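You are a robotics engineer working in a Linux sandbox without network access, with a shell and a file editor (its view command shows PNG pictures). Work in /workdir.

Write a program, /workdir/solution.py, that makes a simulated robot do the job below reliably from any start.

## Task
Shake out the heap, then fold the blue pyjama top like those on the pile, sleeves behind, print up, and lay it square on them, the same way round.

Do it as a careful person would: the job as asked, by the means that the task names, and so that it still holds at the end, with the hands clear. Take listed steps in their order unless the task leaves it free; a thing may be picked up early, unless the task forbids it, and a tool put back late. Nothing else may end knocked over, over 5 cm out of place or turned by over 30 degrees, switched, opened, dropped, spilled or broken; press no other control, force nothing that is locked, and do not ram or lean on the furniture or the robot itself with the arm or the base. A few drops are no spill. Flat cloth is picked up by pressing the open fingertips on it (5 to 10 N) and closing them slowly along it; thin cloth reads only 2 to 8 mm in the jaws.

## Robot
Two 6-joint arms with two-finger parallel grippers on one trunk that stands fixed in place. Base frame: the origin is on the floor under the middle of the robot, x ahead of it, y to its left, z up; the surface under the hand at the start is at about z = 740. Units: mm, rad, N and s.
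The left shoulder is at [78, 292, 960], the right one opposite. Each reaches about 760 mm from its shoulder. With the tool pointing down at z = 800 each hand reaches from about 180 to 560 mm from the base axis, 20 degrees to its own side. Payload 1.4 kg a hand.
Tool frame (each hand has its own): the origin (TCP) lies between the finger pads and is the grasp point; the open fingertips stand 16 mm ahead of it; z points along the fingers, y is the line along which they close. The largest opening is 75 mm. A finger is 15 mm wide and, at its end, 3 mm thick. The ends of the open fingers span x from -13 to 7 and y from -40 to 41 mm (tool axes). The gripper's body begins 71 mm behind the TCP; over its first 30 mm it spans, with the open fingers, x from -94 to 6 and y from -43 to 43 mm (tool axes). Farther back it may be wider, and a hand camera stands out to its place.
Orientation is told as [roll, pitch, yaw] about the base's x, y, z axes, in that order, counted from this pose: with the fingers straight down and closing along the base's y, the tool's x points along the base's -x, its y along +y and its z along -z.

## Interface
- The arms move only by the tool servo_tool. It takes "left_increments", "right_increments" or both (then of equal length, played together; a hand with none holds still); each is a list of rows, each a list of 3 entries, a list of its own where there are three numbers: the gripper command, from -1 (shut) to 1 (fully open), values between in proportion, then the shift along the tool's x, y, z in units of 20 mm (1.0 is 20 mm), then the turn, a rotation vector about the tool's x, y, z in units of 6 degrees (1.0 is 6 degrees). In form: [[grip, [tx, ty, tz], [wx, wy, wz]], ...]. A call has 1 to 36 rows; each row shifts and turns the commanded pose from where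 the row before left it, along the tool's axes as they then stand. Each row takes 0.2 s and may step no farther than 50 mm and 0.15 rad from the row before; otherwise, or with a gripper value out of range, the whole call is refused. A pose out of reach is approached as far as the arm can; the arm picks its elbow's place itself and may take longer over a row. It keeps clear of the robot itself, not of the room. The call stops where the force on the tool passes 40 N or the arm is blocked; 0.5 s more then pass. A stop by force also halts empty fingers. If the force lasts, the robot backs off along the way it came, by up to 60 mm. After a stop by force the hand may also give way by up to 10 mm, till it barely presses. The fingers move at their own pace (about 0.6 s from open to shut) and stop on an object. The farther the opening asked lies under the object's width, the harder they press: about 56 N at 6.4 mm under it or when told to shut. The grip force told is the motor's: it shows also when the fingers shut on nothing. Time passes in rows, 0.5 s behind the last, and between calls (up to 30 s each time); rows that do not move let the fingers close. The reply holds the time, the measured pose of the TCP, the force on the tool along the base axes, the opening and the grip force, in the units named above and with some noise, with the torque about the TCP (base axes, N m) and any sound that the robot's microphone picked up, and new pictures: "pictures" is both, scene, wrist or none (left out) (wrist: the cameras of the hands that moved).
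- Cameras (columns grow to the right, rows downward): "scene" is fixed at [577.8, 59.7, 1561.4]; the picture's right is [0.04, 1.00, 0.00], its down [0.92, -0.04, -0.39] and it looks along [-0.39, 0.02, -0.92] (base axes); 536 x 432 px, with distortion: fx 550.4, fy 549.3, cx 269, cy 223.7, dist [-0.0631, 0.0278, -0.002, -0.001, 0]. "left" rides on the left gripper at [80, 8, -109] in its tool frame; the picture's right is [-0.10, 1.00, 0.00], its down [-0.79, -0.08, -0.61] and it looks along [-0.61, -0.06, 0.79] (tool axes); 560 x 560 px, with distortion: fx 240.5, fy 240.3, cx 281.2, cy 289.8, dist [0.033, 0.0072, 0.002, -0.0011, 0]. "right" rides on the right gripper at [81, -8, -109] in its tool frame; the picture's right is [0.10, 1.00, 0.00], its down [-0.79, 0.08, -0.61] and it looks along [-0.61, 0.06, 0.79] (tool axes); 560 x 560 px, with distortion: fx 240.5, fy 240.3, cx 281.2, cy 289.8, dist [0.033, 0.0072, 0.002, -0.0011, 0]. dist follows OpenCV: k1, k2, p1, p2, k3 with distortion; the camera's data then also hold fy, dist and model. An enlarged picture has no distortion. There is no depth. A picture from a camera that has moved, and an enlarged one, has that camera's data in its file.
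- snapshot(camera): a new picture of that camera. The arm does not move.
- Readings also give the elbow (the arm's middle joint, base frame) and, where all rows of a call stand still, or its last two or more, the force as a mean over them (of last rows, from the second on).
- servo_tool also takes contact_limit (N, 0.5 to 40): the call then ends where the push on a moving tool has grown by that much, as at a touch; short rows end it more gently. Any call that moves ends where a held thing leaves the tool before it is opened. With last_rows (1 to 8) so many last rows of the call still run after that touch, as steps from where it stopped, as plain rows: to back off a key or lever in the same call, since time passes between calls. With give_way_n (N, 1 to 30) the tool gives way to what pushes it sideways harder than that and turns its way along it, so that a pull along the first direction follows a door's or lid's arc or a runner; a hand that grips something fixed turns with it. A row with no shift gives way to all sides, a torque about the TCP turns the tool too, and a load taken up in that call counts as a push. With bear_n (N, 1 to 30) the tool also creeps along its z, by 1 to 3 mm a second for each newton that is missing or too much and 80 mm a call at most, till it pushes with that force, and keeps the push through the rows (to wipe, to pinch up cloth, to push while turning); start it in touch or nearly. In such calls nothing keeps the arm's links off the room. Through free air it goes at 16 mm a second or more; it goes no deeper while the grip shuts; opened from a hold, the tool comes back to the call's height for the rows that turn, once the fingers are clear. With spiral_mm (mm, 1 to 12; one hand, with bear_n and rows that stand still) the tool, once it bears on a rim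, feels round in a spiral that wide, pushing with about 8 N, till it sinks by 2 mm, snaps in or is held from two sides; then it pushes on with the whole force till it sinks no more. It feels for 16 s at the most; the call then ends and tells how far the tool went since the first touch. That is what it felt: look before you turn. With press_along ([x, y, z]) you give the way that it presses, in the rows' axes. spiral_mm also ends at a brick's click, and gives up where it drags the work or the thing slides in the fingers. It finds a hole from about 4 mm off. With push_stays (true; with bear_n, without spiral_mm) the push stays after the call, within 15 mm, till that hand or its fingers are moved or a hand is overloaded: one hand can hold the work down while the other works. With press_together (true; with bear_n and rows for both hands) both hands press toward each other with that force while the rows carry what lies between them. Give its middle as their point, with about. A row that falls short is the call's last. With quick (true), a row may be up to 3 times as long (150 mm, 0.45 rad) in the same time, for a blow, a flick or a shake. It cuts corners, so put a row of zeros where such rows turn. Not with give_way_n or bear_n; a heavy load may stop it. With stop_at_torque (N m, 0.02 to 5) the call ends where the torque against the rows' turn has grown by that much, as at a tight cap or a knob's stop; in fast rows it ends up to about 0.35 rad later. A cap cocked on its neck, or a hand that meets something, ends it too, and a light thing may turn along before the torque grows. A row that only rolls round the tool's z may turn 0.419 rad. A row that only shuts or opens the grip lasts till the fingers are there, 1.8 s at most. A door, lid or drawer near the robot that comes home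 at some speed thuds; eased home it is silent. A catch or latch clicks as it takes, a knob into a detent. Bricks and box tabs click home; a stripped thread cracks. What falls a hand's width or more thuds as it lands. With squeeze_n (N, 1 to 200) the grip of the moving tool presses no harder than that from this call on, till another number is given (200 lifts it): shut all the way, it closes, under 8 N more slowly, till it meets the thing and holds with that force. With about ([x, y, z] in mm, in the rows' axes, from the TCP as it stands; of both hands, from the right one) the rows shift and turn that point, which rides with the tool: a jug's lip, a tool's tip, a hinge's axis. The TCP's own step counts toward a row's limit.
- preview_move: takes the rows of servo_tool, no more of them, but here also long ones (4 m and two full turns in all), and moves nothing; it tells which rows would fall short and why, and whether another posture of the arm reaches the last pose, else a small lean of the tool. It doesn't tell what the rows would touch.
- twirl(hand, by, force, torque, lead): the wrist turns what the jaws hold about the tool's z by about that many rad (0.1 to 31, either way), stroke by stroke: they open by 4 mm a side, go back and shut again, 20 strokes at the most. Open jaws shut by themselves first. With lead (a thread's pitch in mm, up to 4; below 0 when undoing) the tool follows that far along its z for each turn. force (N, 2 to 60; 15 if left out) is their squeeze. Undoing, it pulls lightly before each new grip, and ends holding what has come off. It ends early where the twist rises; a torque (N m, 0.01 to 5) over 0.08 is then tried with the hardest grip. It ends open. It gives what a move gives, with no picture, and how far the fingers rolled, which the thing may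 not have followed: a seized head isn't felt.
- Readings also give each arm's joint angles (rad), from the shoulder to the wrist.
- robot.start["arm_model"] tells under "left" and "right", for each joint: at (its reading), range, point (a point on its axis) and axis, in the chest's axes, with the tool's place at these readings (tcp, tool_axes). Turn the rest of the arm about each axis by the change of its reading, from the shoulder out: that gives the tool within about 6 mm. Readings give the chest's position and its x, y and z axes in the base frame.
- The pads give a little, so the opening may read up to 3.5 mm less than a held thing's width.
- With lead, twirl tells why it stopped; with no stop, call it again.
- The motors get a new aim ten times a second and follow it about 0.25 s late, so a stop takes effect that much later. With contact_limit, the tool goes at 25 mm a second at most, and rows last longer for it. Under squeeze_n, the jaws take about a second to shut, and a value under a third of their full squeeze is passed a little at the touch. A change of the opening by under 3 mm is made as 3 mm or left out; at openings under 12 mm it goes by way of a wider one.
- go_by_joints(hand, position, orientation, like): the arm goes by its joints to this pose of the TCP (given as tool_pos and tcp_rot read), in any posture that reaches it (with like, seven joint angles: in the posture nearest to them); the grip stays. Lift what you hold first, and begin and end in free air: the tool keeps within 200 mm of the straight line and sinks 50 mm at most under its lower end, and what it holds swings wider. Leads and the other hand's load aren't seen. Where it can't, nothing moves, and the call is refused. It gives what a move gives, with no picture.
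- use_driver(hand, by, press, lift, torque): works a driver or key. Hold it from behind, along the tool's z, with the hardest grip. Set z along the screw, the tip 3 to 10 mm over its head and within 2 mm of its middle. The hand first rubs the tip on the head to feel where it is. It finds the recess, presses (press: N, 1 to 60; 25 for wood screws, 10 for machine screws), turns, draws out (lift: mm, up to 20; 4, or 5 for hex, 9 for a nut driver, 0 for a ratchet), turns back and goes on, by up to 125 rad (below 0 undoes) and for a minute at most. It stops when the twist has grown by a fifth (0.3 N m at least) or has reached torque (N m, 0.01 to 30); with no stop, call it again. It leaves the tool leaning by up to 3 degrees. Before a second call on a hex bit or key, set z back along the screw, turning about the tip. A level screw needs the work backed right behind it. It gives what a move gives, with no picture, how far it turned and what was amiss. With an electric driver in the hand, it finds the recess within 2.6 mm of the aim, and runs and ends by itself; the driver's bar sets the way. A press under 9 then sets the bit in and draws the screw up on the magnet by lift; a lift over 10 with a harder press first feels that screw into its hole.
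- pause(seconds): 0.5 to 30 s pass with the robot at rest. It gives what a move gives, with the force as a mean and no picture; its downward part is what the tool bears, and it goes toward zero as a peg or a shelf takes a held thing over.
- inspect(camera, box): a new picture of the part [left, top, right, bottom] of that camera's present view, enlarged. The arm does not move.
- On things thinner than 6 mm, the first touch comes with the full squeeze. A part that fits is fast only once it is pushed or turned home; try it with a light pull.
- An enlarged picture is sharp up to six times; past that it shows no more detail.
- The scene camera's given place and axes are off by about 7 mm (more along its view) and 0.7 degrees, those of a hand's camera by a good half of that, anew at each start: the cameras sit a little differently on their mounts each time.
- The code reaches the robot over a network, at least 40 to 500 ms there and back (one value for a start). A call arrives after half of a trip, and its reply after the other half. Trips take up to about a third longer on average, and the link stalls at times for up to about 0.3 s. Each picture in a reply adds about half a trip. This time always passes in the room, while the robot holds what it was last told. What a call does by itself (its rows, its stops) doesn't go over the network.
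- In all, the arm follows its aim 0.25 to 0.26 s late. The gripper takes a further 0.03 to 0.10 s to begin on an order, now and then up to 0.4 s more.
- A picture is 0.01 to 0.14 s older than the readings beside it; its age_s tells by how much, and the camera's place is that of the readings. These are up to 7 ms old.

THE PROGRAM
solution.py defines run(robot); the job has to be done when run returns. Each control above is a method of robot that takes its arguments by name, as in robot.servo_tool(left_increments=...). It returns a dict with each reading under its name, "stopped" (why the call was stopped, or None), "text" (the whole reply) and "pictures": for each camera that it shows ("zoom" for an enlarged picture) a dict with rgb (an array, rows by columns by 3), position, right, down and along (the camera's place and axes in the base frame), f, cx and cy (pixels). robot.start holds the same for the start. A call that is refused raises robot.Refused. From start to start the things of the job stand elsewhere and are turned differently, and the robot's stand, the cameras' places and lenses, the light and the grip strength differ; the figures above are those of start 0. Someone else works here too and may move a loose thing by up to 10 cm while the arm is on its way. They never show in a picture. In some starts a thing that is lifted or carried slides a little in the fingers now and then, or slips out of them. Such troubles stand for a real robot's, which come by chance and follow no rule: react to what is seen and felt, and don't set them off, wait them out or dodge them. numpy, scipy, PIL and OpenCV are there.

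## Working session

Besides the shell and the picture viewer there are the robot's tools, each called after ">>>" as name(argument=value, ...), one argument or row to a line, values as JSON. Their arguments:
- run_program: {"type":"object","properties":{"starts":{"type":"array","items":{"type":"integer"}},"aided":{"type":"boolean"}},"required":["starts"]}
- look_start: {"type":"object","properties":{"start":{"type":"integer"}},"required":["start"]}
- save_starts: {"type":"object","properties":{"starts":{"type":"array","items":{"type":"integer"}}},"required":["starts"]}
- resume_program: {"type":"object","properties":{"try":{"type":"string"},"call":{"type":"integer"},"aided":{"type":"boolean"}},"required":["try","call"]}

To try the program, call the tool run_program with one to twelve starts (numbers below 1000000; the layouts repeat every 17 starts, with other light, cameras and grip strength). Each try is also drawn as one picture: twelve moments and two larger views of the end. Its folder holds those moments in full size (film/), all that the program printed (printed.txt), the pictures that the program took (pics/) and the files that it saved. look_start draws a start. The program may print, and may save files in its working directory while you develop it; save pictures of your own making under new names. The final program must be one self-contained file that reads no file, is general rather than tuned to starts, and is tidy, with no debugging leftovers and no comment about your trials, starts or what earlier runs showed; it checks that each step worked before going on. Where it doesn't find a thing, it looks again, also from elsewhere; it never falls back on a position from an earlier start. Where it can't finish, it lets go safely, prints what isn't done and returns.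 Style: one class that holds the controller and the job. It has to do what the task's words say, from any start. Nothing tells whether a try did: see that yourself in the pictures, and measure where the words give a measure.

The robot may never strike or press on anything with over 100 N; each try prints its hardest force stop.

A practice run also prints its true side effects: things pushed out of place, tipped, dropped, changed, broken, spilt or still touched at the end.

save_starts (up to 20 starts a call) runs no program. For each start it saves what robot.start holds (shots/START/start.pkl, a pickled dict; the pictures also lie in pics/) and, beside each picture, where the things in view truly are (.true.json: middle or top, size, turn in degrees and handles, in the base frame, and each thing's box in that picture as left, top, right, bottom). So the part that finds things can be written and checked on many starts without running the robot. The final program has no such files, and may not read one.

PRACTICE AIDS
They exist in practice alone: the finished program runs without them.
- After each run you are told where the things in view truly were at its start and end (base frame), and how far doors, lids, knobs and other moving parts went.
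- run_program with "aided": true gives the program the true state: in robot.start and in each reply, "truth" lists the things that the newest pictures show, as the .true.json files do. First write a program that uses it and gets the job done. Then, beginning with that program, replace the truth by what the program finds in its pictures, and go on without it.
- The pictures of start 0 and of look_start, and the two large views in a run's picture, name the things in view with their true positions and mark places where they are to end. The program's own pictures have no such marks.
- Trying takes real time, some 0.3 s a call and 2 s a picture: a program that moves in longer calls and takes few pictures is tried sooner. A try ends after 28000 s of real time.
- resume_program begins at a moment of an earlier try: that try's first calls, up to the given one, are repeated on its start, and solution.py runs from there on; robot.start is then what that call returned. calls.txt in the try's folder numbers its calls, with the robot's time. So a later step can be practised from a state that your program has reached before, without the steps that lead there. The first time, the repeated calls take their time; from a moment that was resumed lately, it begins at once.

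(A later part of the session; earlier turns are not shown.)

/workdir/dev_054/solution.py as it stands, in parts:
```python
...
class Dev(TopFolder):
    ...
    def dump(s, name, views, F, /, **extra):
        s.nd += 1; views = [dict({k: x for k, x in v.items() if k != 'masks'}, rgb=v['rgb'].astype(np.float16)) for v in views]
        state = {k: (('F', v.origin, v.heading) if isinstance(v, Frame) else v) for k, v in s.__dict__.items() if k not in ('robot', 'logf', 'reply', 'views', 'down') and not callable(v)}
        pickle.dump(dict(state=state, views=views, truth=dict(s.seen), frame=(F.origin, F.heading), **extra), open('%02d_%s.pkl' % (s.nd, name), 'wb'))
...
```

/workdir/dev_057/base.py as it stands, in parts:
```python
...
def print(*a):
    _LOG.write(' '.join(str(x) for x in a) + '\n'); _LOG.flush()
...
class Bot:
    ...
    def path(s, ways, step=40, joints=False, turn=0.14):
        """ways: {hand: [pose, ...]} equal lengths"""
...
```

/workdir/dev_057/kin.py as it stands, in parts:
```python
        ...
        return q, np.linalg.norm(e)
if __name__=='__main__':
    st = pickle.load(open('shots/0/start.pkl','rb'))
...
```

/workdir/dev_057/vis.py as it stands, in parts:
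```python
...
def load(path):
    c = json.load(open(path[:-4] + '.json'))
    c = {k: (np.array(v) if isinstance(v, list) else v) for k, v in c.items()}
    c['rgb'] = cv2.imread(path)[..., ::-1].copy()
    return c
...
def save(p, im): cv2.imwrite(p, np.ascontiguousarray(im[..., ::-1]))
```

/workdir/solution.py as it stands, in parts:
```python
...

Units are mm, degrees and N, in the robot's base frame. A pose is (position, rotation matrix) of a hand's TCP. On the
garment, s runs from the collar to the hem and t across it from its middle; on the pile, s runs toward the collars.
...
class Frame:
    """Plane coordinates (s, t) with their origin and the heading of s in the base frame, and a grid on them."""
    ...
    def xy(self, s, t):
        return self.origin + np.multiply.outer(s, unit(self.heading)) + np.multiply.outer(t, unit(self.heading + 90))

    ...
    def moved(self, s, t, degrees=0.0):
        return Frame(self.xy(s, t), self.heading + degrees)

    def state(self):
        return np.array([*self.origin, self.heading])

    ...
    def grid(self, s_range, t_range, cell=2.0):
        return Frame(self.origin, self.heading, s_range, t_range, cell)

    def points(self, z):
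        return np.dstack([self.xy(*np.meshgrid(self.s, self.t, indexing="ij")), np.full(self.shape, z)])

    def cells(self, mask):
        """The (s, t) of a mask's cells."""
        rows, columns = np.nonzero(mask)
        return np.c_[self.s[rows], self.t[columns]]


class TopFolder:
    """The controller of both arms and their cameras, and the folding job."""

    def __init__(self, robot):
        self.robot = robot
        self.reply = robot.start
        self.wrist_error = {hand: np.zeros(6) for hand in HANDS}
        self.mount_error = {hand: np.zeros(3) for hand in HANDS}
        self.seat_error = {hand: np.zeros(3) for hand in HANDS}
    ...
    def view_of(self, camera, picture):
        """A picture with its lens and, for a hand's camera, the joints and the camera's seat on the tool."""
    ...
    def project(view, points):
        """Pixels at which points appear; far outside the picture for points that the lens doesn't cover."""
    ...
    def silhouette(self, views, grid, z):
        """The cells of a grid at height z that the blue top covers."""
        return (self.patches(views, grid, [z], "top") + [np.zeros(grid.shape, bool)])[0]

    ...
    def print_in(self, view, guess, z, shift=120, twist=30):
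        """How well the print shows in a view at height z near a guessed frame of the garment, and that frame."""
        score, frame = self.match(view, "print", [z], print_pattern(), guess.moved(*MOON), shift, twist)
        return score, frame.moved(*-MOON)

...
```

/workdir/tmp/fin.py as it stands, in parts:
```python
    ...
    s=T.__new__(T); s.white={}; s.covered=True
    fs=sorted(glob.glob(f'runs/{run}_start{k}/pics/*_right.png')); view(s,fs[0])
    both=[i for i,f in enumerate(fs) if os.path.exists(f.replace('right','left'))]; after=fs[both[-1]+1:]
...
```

View /workdir/tmp/a.png

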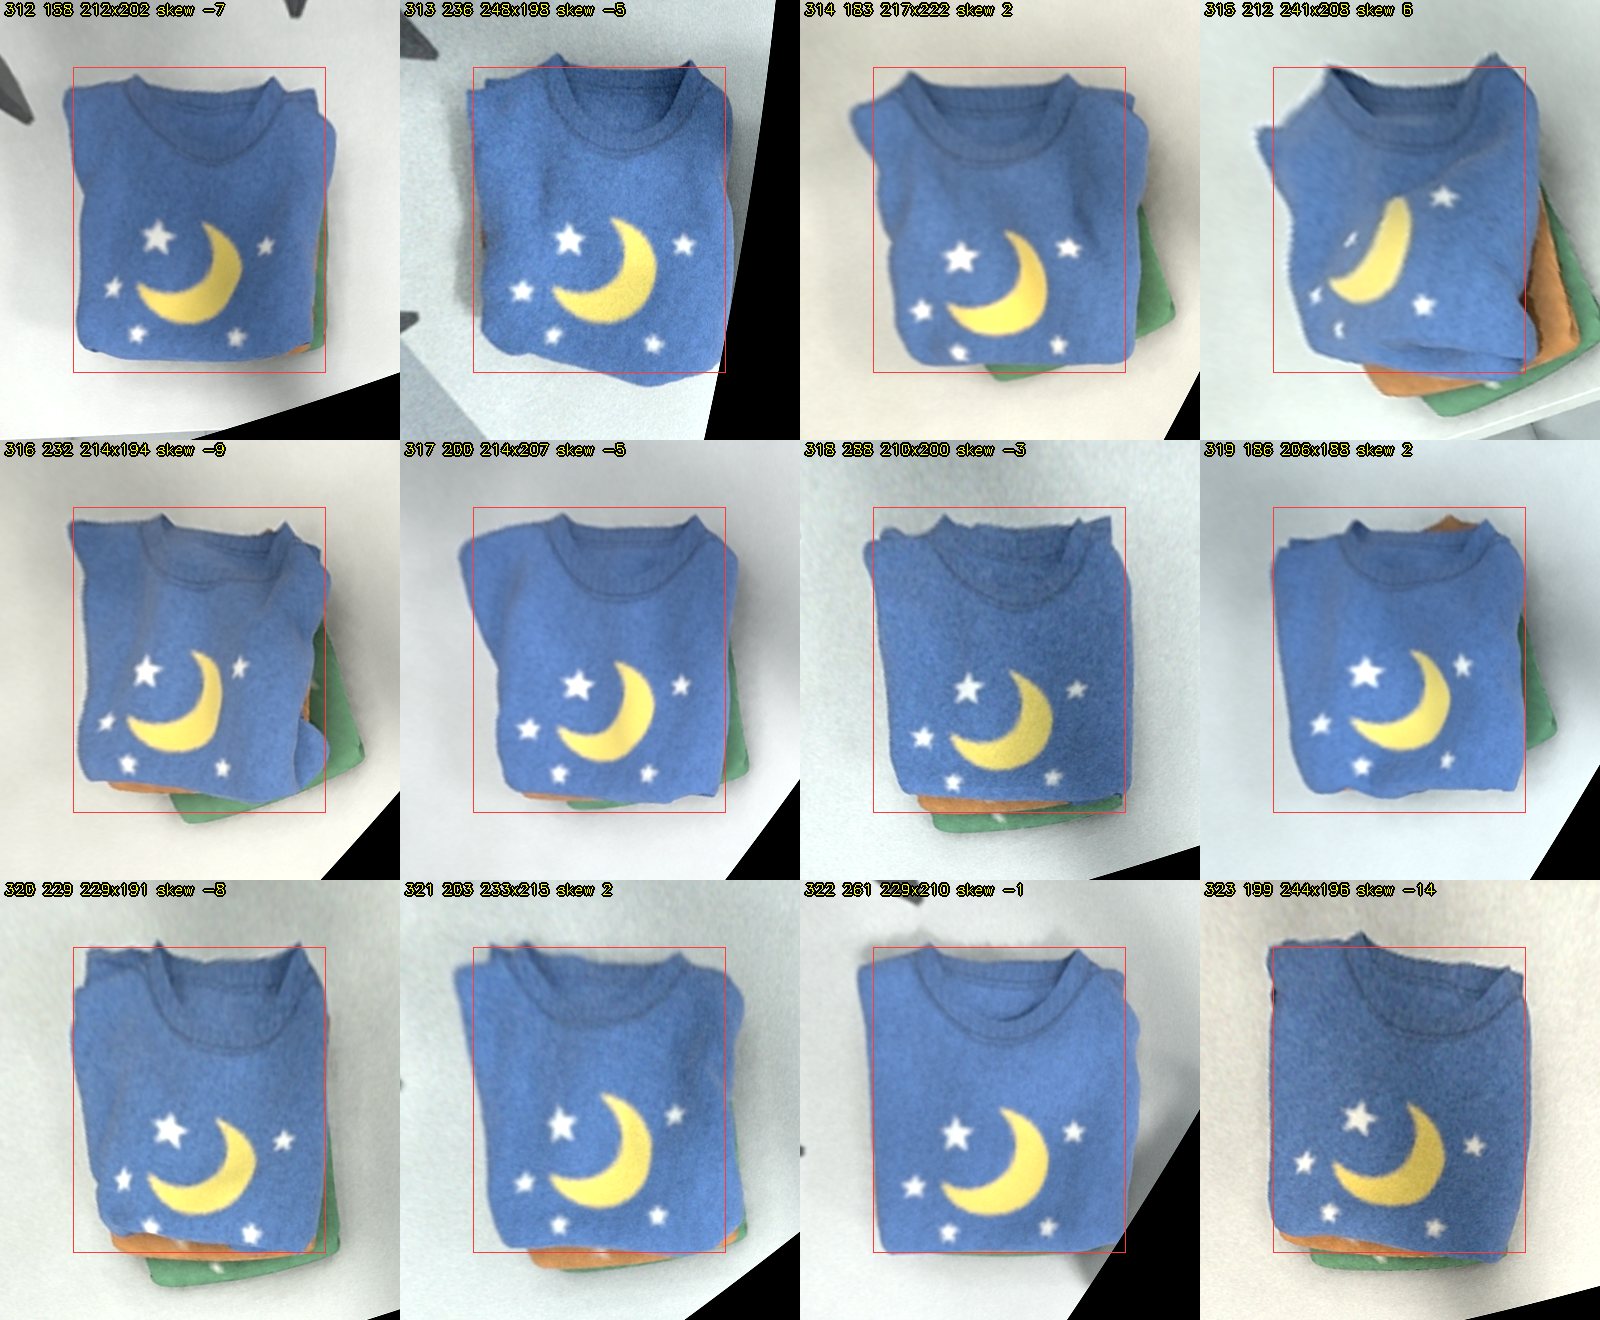

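```bash
cd /workdir; OMP_NUM_THREADS=1 python3 tmp/fin.py 057 314,315,316,319 0,1,2,3,4,5,6,7,8,9,10 11 1.7 >/dev/null
```

```text
(no output)
```

View /workdir/tmp/a.png

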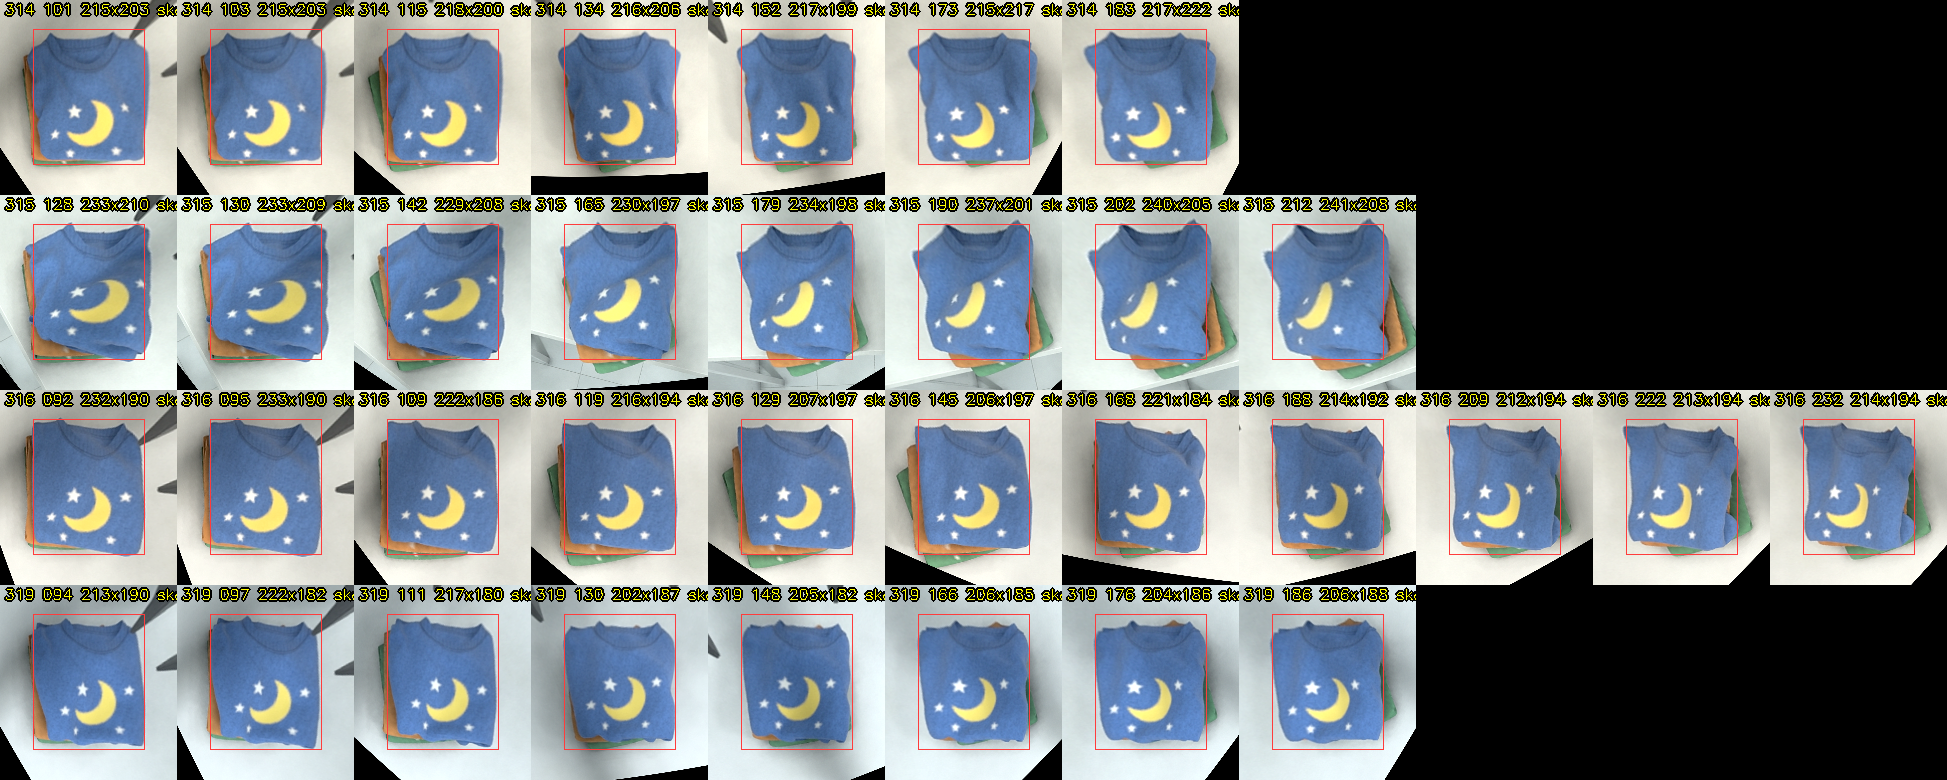

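View /workdir/runs/057_start316/film.png

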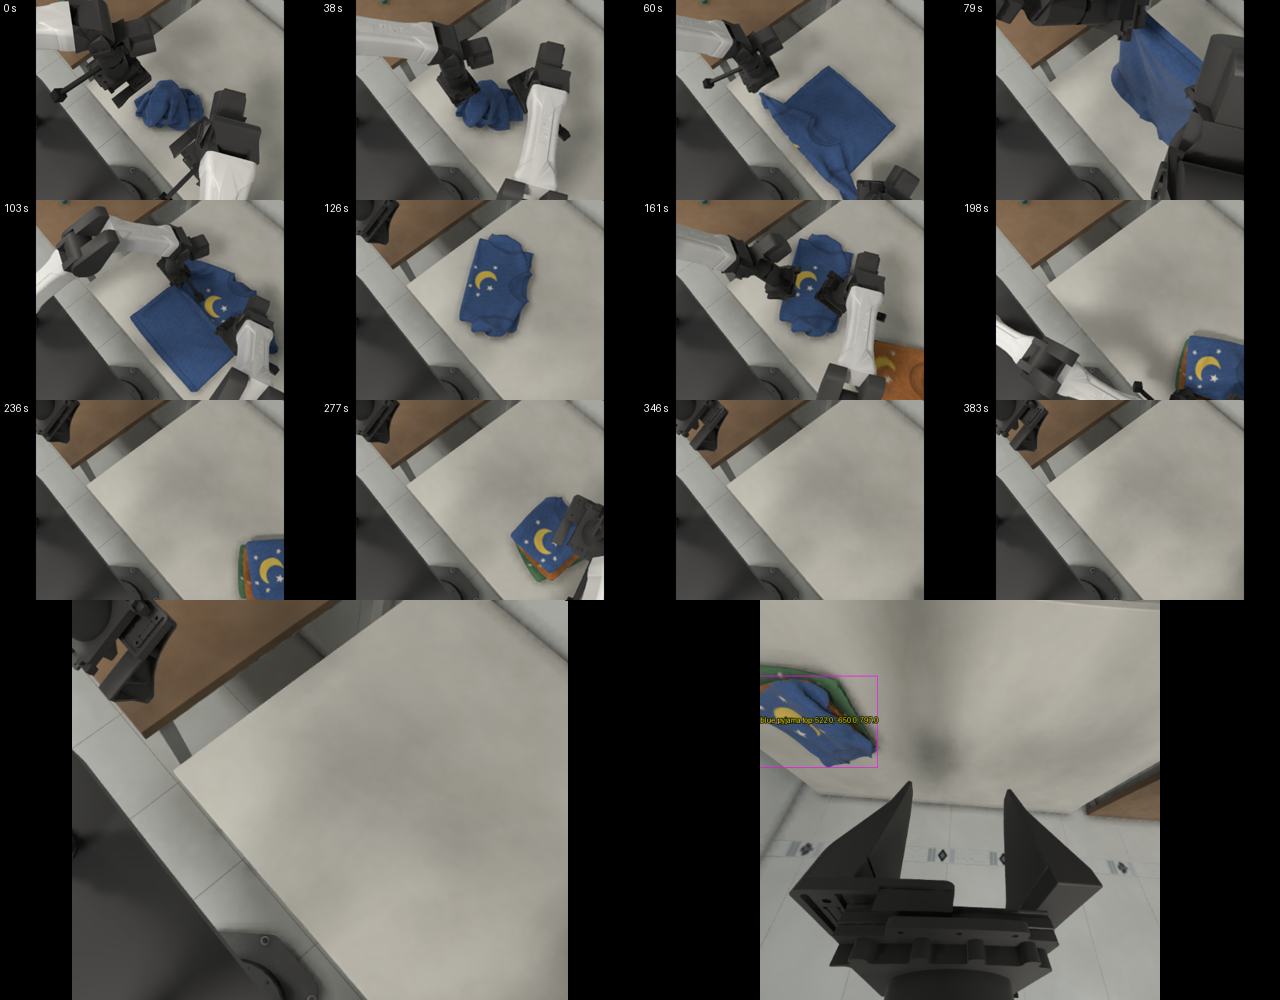

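```bash
cd /workdir; ls runs/057_start315/pics/*.png | awk -F/ '{print $NF}' | tr '\n' ' '; echo; sed -n 60,112p runs/057_start315/calls.txt | cut -c1-200
```

```text
000_left.png 000_right.png 000_scene.png 001_left.png 001_right.png 002_left.png 002_right.png 004_left.png 004_right.png 005_right.png 009_left.png 019_left.png 019_right.png 020_left.png 020_right.png 039_left.png 039_right.png 041_left.png 041_right.png 056_left.png 056_right.png 057_left.png 057_right.png 070_left.png 070_right.png 073_right.png 082_right.png 090_right.png 093_left.png 094_left.png 094_right.png 095_left.png 095_right.png 114_left.png 114_right.png 118_left.png 118_right.png 122_left.png 122_right.png 128_right.png 130_right.png 142_right.png 165_right.png 179_right.png 190_right.png 202_right.png 212_right.png 
60 185.6 s servo_tool
61 189.3 s servo_tool
62 190.7 s servo_tool
63 193.0 s servo_tool
64 195.6 s servo_tool
65 196.7 s servo_tool
66 198.6 s servo_tool
67 200.6 s servo_tool
68 204.6 s servo_tool
69 207.3 s servo_tool
70 212.1 s servo_tool
71 215.6 s servo_tool
72 217.8 s servo_tool
73 219.3 s servo_tool
74 225.7 s servo_tool
75 226.8 s servo_tool
76 228.0 s servo_tool
77 229.3 s servo_tool
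78 230.9 s servo_tool
79 233.4 s servo_tool
80 234.7 s servo_tool
81 235.9 s servo_tool
82 237.4 s servo_tool
83 238.9 s servo_tool
84 245.3 s servo_tool
85 248.4 s servo_tool
86 253.2 s servo_tool
87 260.2 s servo_tool
88 263.7 s servo_tool
89 266.8 s servo_tool
90 273.8 s servo_tool
91 277.5 s servo_tool
92 280.4 s servo_tool
93 287.4 s servo_tool
94 289.1 s servo_tool
95 290.3 s servo_tool
96 291.8 s servo_tool
97 295.6 s servo_tool
98 299.1 s servo_tool
99 300.7 s servo_tool
100 306.3 s servo_tool
101 309.6 s servo_tool
102 311.1 s servo_tool
103 312.3 s servo_tool
104 313.4 s servo_tool
105 314.4 s servo_tool
106 315.4 s servo_tool
107 316.3 s servo_tool
108 317.3 s servo_tool
109 318.2 s servo_tool
110 320.2 s servo_tool
111 322.3 s servo_tool
112 326.2 s servo_tool
```

View /workdir/runs/057_start315/film.png

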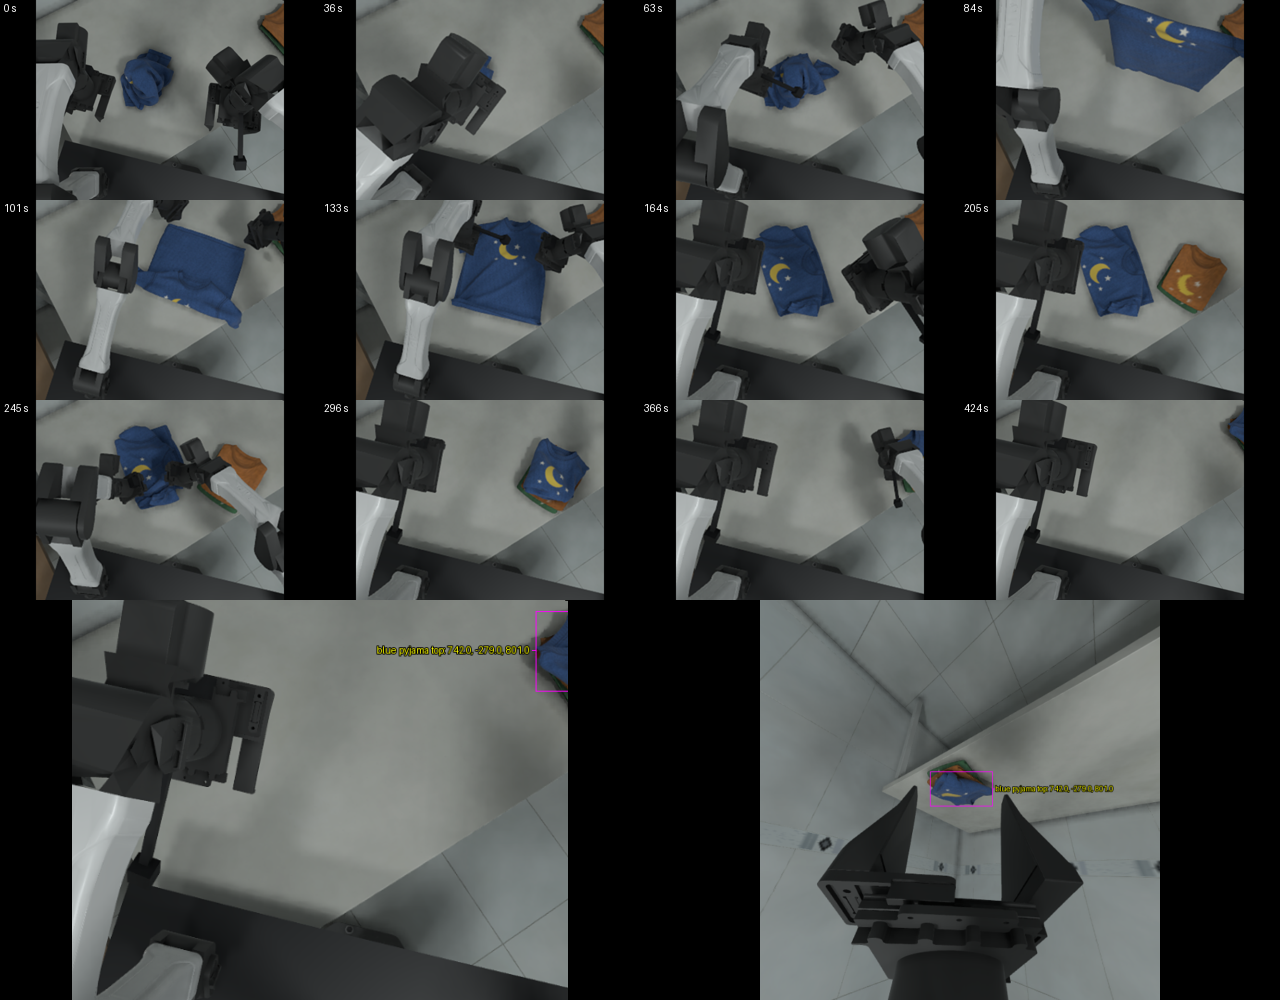

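```bash
cd /workdir; cat > tmp/stg.py <<'P'
# rectified views of the two-camera looks in clean runs
import sys,glob,json,os,numpy as np,cv2,pickle
from PIL import Image
G={}; exec(open('/workdir/dev_057/solution.py').read(),G); T=G['TopFolder']; Frame=G['Frame']
def view(s,f,cam):
    j=json.load(open(f[:-3]+'json')); j['rgb']=np.array(Image.open(f).convert('RGB'))
    s.find_lines=lambda v:None
    v=s.view_of('c'+cam,j); v['raw']=j['rgb']; return v
out={}
for d in sorted(glob.glob('runs/05[57]_start*')):
    k=d.split('start')[1]; s=T.__new__(T); s.white={}
    for c in ('left','right'): view(s,f'{d}/pics/000_{c}.png',c)
    fs=[f for f in sorted(glob.glob(d+'/pics/*_right.png')) if os.path.exists(f.replace('right','left'))]
    L=[]
    for f in fs[4:]:
        j=json.load(open(f[:-3]+'json'))
        if j['position'][2]<1130: continue
        r={}
        for c in ('left','right'):
            v=view(s,f.replace('right',c),c); g=Frame((400,-100),0,(-400,600),(-700,700),4.0)
            m=s.silhouette([v],g,746)
            if not m.any(): continue
            cc=g.xy(*g.cells(m).mean(0))
            sc,F=max((s.print_in(v,Frame(cc,h).moved(-165,0),750,80,30) for h in range(60,241,60)),key=lambda r:r[0])
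            r[c]=(sc,F.state(),m.sum()*16)
        L.append((os.path.basename(f)[:3],r))
    out[d]=L; print(d,[(n,[round(float(x[0]),2) for x in r.values()],int(np.mean([x[2] for x in r.values()])/1000)) for n,r in L],flush=True)
pickle.dump(out,open('tmp/stg.pkl','wb'))
P
OMP_NUM_THREADS=2 timeout 200 python3 tmp/stg.py
```

```text
runs/055_start300 [('026', [-0.92, -0.85], 95), ('042', [0.88, 0.54], 138), ('057', [0.78, 0.65], 74), ('081', [0.78, 0.65], 74)]
runs/055_start301 [('026', [-0.98, -0.94], 105), ('043', [0.78, 0.76], 137), ('059', [0.72, 0.75], 84), ('065', [0.71, 0.76], 83), ('084', [-1.0, -0.93], 110), ('099', [0.75, 0.74], 133), ('112', [0.76, 0.8], 77), ('126', [0.75, 0.77], 77)]
runs/055_start302 [('026', [-0.73, -0.75], 83), ('042', [0.6, 0.59], 117), ('058', [0.61, 0.68], 62), ('074', [0.61, 0.69], 62)]
runs/055_start303 [('026', [-0.86, -0.79], 105), ('042', [0.88, 0.8], 151), ('057', [0.83, 0.8], 83), ('073', [0.85, 0.78], 83)]
runs/055_start304 [('032', [-0.36, -0.25], 102), ('049', [0.75, 0.72], 133), ('064', [0.61, 0.64], 72), ('080', [0.61, 0.63], 72)]
runs/055_start305 [('005', [0.0], 21), ('027', [-0.71, -0.71], 98), ('043', [0.79, 0.8], 134), ('058', [0.76, 0.8], 71), ('076', [0.76, 0.8], 71)]
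runs/055_start306 [('026', [-0.81, -0.84], 96), ('042', [0.76, 0.86], 144), ('057', [0.76, 0.83], 75), ('073', [0.77, 0.83], 75)]
runs/055_start307 [('005', [-0.98], 0), ('027', [-0.65, -0.69], 90), ('045', [0.3, 0.83], 114), ('061', [0.66, 0.84], 59), ('067', [0.57, 0.8], 57), ('069', [0.64, 0.83], 58), ('080', [0.66, 0.84], 59), ('091', [0.7, 0.86], 57), ('108', [0.3, 0.79], 55), ('123', [0.31, 0.42], 60), ('128', [0.24, 0.43], 60), ('146', [-0.94, -1.0], 99), ('159', [-0.0, 0.17], 108), ('165', [0.04, 0.16], 108), ('186', [0.78, 0.64], 85), ('191', [0.79, 0.59], 85), ('201', [0.67, 0.58], 82), ('218', [-0.92, -0.95], 95), ('231', [0.49, 0.46], 108), ('243', [0.72, 0.78], 58), ('244', [0.69, 0.8], 58), ('245', [0.69, 0.79], 57), ('267', [0.7, 0.8], 58)]
runs/055_start308 [('005', [-0.53], 36), ('027', [-0.88, -0.83], 105), ('044', [0.88, 0.88], 140), ('060', [0.78, 0.83], 78), ('076', [0.79, 0.83], 78)]
runs/055_start309 [('026', [-0.86, -0.82], 97), ('042', [0.84, 0.57], 134), ('057', [0.84, 0.71], 75), ('072', [0.85, 0.72], 74)]
runs/055_start310 [('026', [-0.84, -0.85], 83), ('043', [0.73, 0.56], 116), ('059', [0.66, 0.61], 64), ('075', [0.68, 0.63], 65)]
runs/055_start311 [('026', [-0.93, -0.93], 103), ('042', [0.84, 0.76], 147), ('057', [0.83, 0.79], 79), ('073', [0.83, 0.79], 79)]
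runs/057_start312 [('026', [-0.62, -0.59], 88), ('042', [0.79, 0.76], 119), ('057', [0.72, 0.8], 68), ('072', [0.72, 0.79], 68)]
runs/057_start313 [('005', [-0.86], 39), ('008', [-0.88, -0.8], 36), ('029', [-0.86, -0.86], 95), ('046', [0.87, 0.73], 140), ('061', [0.85, 0.78], 74), ('084', [0.86, 0.78], 74)]
runs/057_start314 [('026', [-0.94, -0.92], 111), ('043', [0.84, 0.84], 162), ('058', [0.77, 0.84], 86), ('074', [0.77, 0.83], 85)]
runs/057_start315 [('019', [-0.69, -0.8], 43), ('039', [-0.83, -0.79], 108), ('056', [0.8, 0.73], 135), ('070', [0.79, 0.72], 80), ('094', [0.79, 0.71], 80)]
runs/057_start316 [('026', [-0.9, -0.91], 87), ('042', [0.63, 0.69], 127), ('057', [0.62, 0.77], 67), ('073', [0.62, 0.76], 67)]
```

```bash
cd /workdir; cat > tmp/stg2.py <<'P'
import sys,glob,json,os,numpy as np,cv2,pickle
from PIL import Image
G={}; exec(open('/workdir/dev_057/solution.py').read(),G); T=G['TopFolder']; Frame=G['Frame']
def view(s,f,cam):
    j=json.load(open(f[:-3]+'json')); j['rgb']=np.array(Image.open(f).convert('RGB'))
    s.find_lines=lambda v:None
    v=s.view_of('c'+cam,j); v['raw']=j['rgb']; return v
def tile(d,n,c,h0,res=1.7):
    s=T.__new__(T); s.white={}; view(s,f'{d}/pics/000_{c}.png',c)
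    v=view(s,f'{d}/pics/{n}_{c}.png',c); g=Frame((400,-100),0,(-400,600),(-700,700),5.0)
    m=s.silhouette([v],g,746); cc=g.xy(*g.cells(m).mean(0))
    sc,F=s.print_in(v,Frame(cc,h0).moved(-165,0),748,70,50)
    g=F.grid((-70,450),(-260,260),res); im=cv2.remap(v['raw'],*s.project(v,g.points(746)),cv2.INTER_LINEAR)
    im=((im/np.percentile(im,99)).clip(0,1)**0.7*255).astype(np.uint8)
    p=lambda a,b:(int((b+260)/res),int((a+70)/res)); cv2.rectangle(im,p(0,-153),p(405,153),(255,60,60),1)
    im=np.ascontiguousarray(im[:,::-1]); t=f'{d[-3:]} {n} {sc:.2f}'
    cv2.putText(im,t,(4,14),0,0.5,(0,0,0),3); cv2.putText(im,t,(4,14),0,0.5,(255,255,0),1); return im
if __name__=='__main__':
  L=[('057_start315','056','070'),('055_start301','043','059'),('055_start307','045','061'),('057_start313','046','061'),('057_start314','043','058'),('057_start316','042','057'),
   ('055_start300','042','057'),('055_start302','042','058'),('055_start303','042','057'),('055_start304','049','064'),('057_start312','042','057'),('055_start307','231','243')]
  rows=[]
  for part in (L[:6],L[6:]):
    rows+=[np.hstack([tile('runs/'+d,a,'right',175) for d,a,b in part]),np.hstack([tile('runs/'+d,b,'right',130)[:200] for d,a,b in part])]
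  Image.fromarray(np.vstack(rows)).save('tmp/a.png')
P
time OMP_NUM_THREADS=1 timeout 100 python3 tmp/stg2.py
```

```text
real	0m13.312s
user	0m13.020s
sys	0m0.285s
```

View /workdir/tmp/a.png

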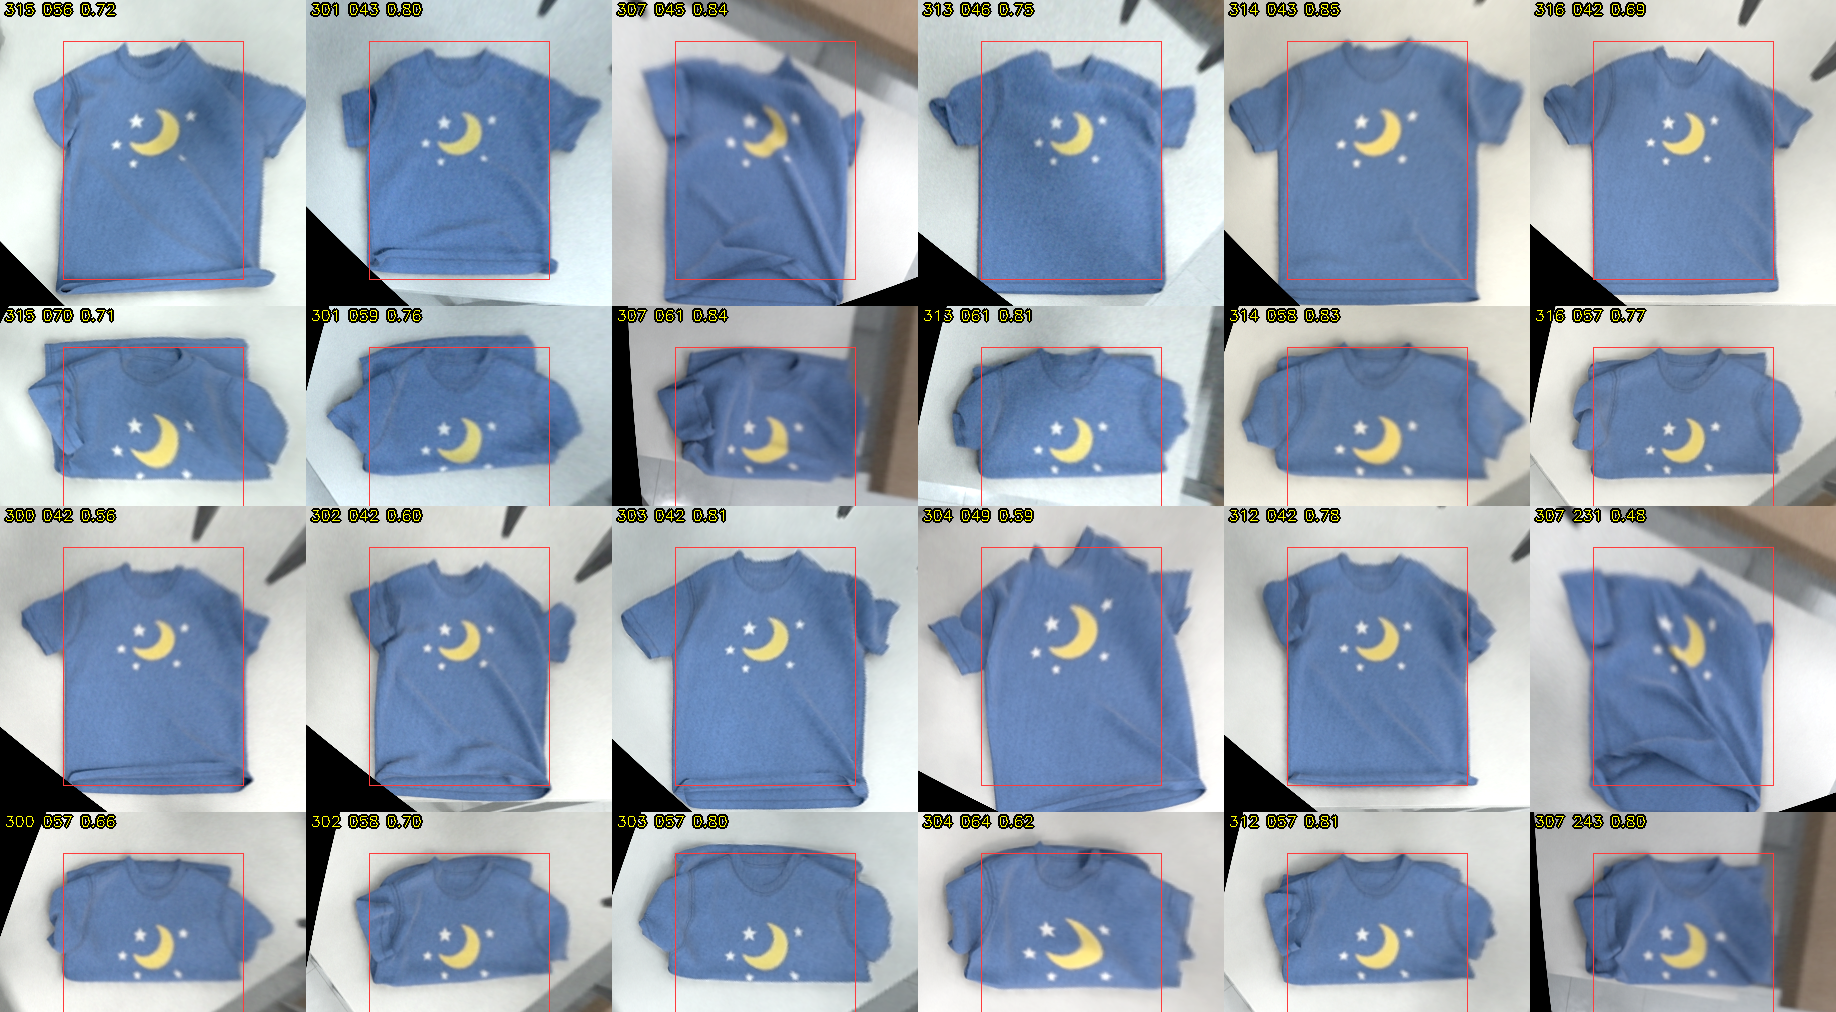

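```bash
cd /workdir; python3 - <<'P'
from PIL import Image
import numpy as np,glob
d='runs/057_start315/pics/'
def im(f): 
    a=np.array(Image.open(f).convert('RGB').resize((420,420))).astype(float); return ((a/np.percentile(a,99)).clip(0,1)**0.7*255).astype(np.uint8)
rows=[np.hstack([im(d+f'{n}_{c}.png') for n in ('095','114','118','122')]) for c in ('left','right')]
Image.fromarray(np.vstack(rows)).save('tmp/a.png')
print(sorted(glob.glob('runs/057_start315/film/*')))
P
sed -n 800,860p solution.py
```

```text
['runs/057_start315/film/00_0s.png', 'runs/057_start315/film/01_36s.png', 'runs/057_start315/film/02_63s.png', 'runs/057_start315/film/03_84s.png', 'runs/057_start315/film/04_101s.png', 'runs/057_start315/film/05_133s.png', 'runs/057_start315/film/06_164s.png', 'runs/057_start315/film/07_205s.png', 'runs/057_start315/film/08_245s.png', 'runs/057_start315/film/09_296s.png', 'runs/057_start315/film/10_366s.png', 'runs/057_start315/film/11_424s.png']
            choices.append([(attitude(outward + off, 5 + leans[hand]), attitude(outward + off / 2, 20))
                            for off in offs])
        options = [self.arranged(points, *({hand: own[part] for hand, own in zip(points, choice)} for part in (0, 1)),
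                                 twist=twist, level=0.04, pile=self.pile, rises=(0, 50))
                   for choice in itertools.product(*choices)]
        cost, poses = min(options, key=lambda option: option[0] + reversal * sum(
            rotation[:2, 1] @ unit(closing) < 0 for _, rotation in option[1].values()))
        return poses if np.isfinite(cost) else None

    def ways_through(self, stations, turned=0.0, heading=None, twist=15.0, grasps=None, leans=UPRIGHT):
        """Poses through stations ({hand: fingertip point}, tilt) for hands that turn their load by so many degrees.

        The turn counts from the grasps, or from the present poses. The fingers tilt toward the heading, or away from
        the arm's base, and lean about their closing line.
        """
        last = {hand: self.aim(hand)[1] for hand in stations[0][0]}
        closings = {hand: bearing((grasps[hand][1] if grasps else last[hand])[:, 1]) + turned for hand in last}
        ways = {hand: [] for hand in last}
        for points, tilt in stations:
            toward = {hand: azimuth(hand, point) if heading is None else heading for hand, point in points.items()}
            wishes = {hand: attitude(toward[hand], tilt, closings[hand] - 90 - toward[hand]) @ turn(1, -leans[hand])
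                      for hand in points}
            for hand, pose in self.fitted(points, wishes, last, twist).items():
                ways[hand].append(pose)
                last[hand] = pose[1]
        return ways

    def close_view(self, hand):
        view = self.view_of(hand, self.reply["pictures"][hand])
        view["position"], view["rotation"] = self.camera_pose(view, self.wrist_error[hand], self.mount_error[hand])
        return view

    def corrections(self, grasps, outline, spread, by_print):
        """From hands above their grasps: by how much each has to shift to meet the outline as planned.

        Along the bearing by_print, each goes by where its own camera saw the print.
        """
        shifts = {}
        for hand in grasps:
            view, point = self.close_view(hand), tips_of(grasps[hand])
            shift, match = self.outline_shift(view, outline, point, spread)
            if match < 0.55 and not self.looked_again:
                self.looked_again = True
                raise Setback("the top no longer lies as it was seen")
            slant = (point - view["position"])[:2] / (view["position"][2] - point[2])
            shifts[hand] = shift - slant * (slant @ shift) / (slant @ slant + 0.5) if match > 0.8 else np.zeros(2)
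            if by_print is not None:
                shifts[hand] += unit(by_print) * (unit(by_print) @ (self.print_offsets.get(hand, 0) - shifts[hand]))
        self.looked_again = False
        return shifts

    def press_and_close(self, grasps, opening, force):
        """Lowers the open fingertips on cloth, presses, and closes them along it."""
        if not self.move({hand: (position + at_height(-16 * rotation[:2, 2], 22), rotation)
                          for hand, (position, rotation) in grasps.items()}, step=30, settle=2):
            return
        paths, gives = {}, {hand: give(hand, pose) for hand, pose in grasps.items()}
        for hand in grasps:
            position, rotation = self.aim(hand)
            aim = position + at_height(0.7 * np.clip(position - self.pose(hand)[0], -12, 12), -22)
            depth = min(8 * gives[hand], 12)
```

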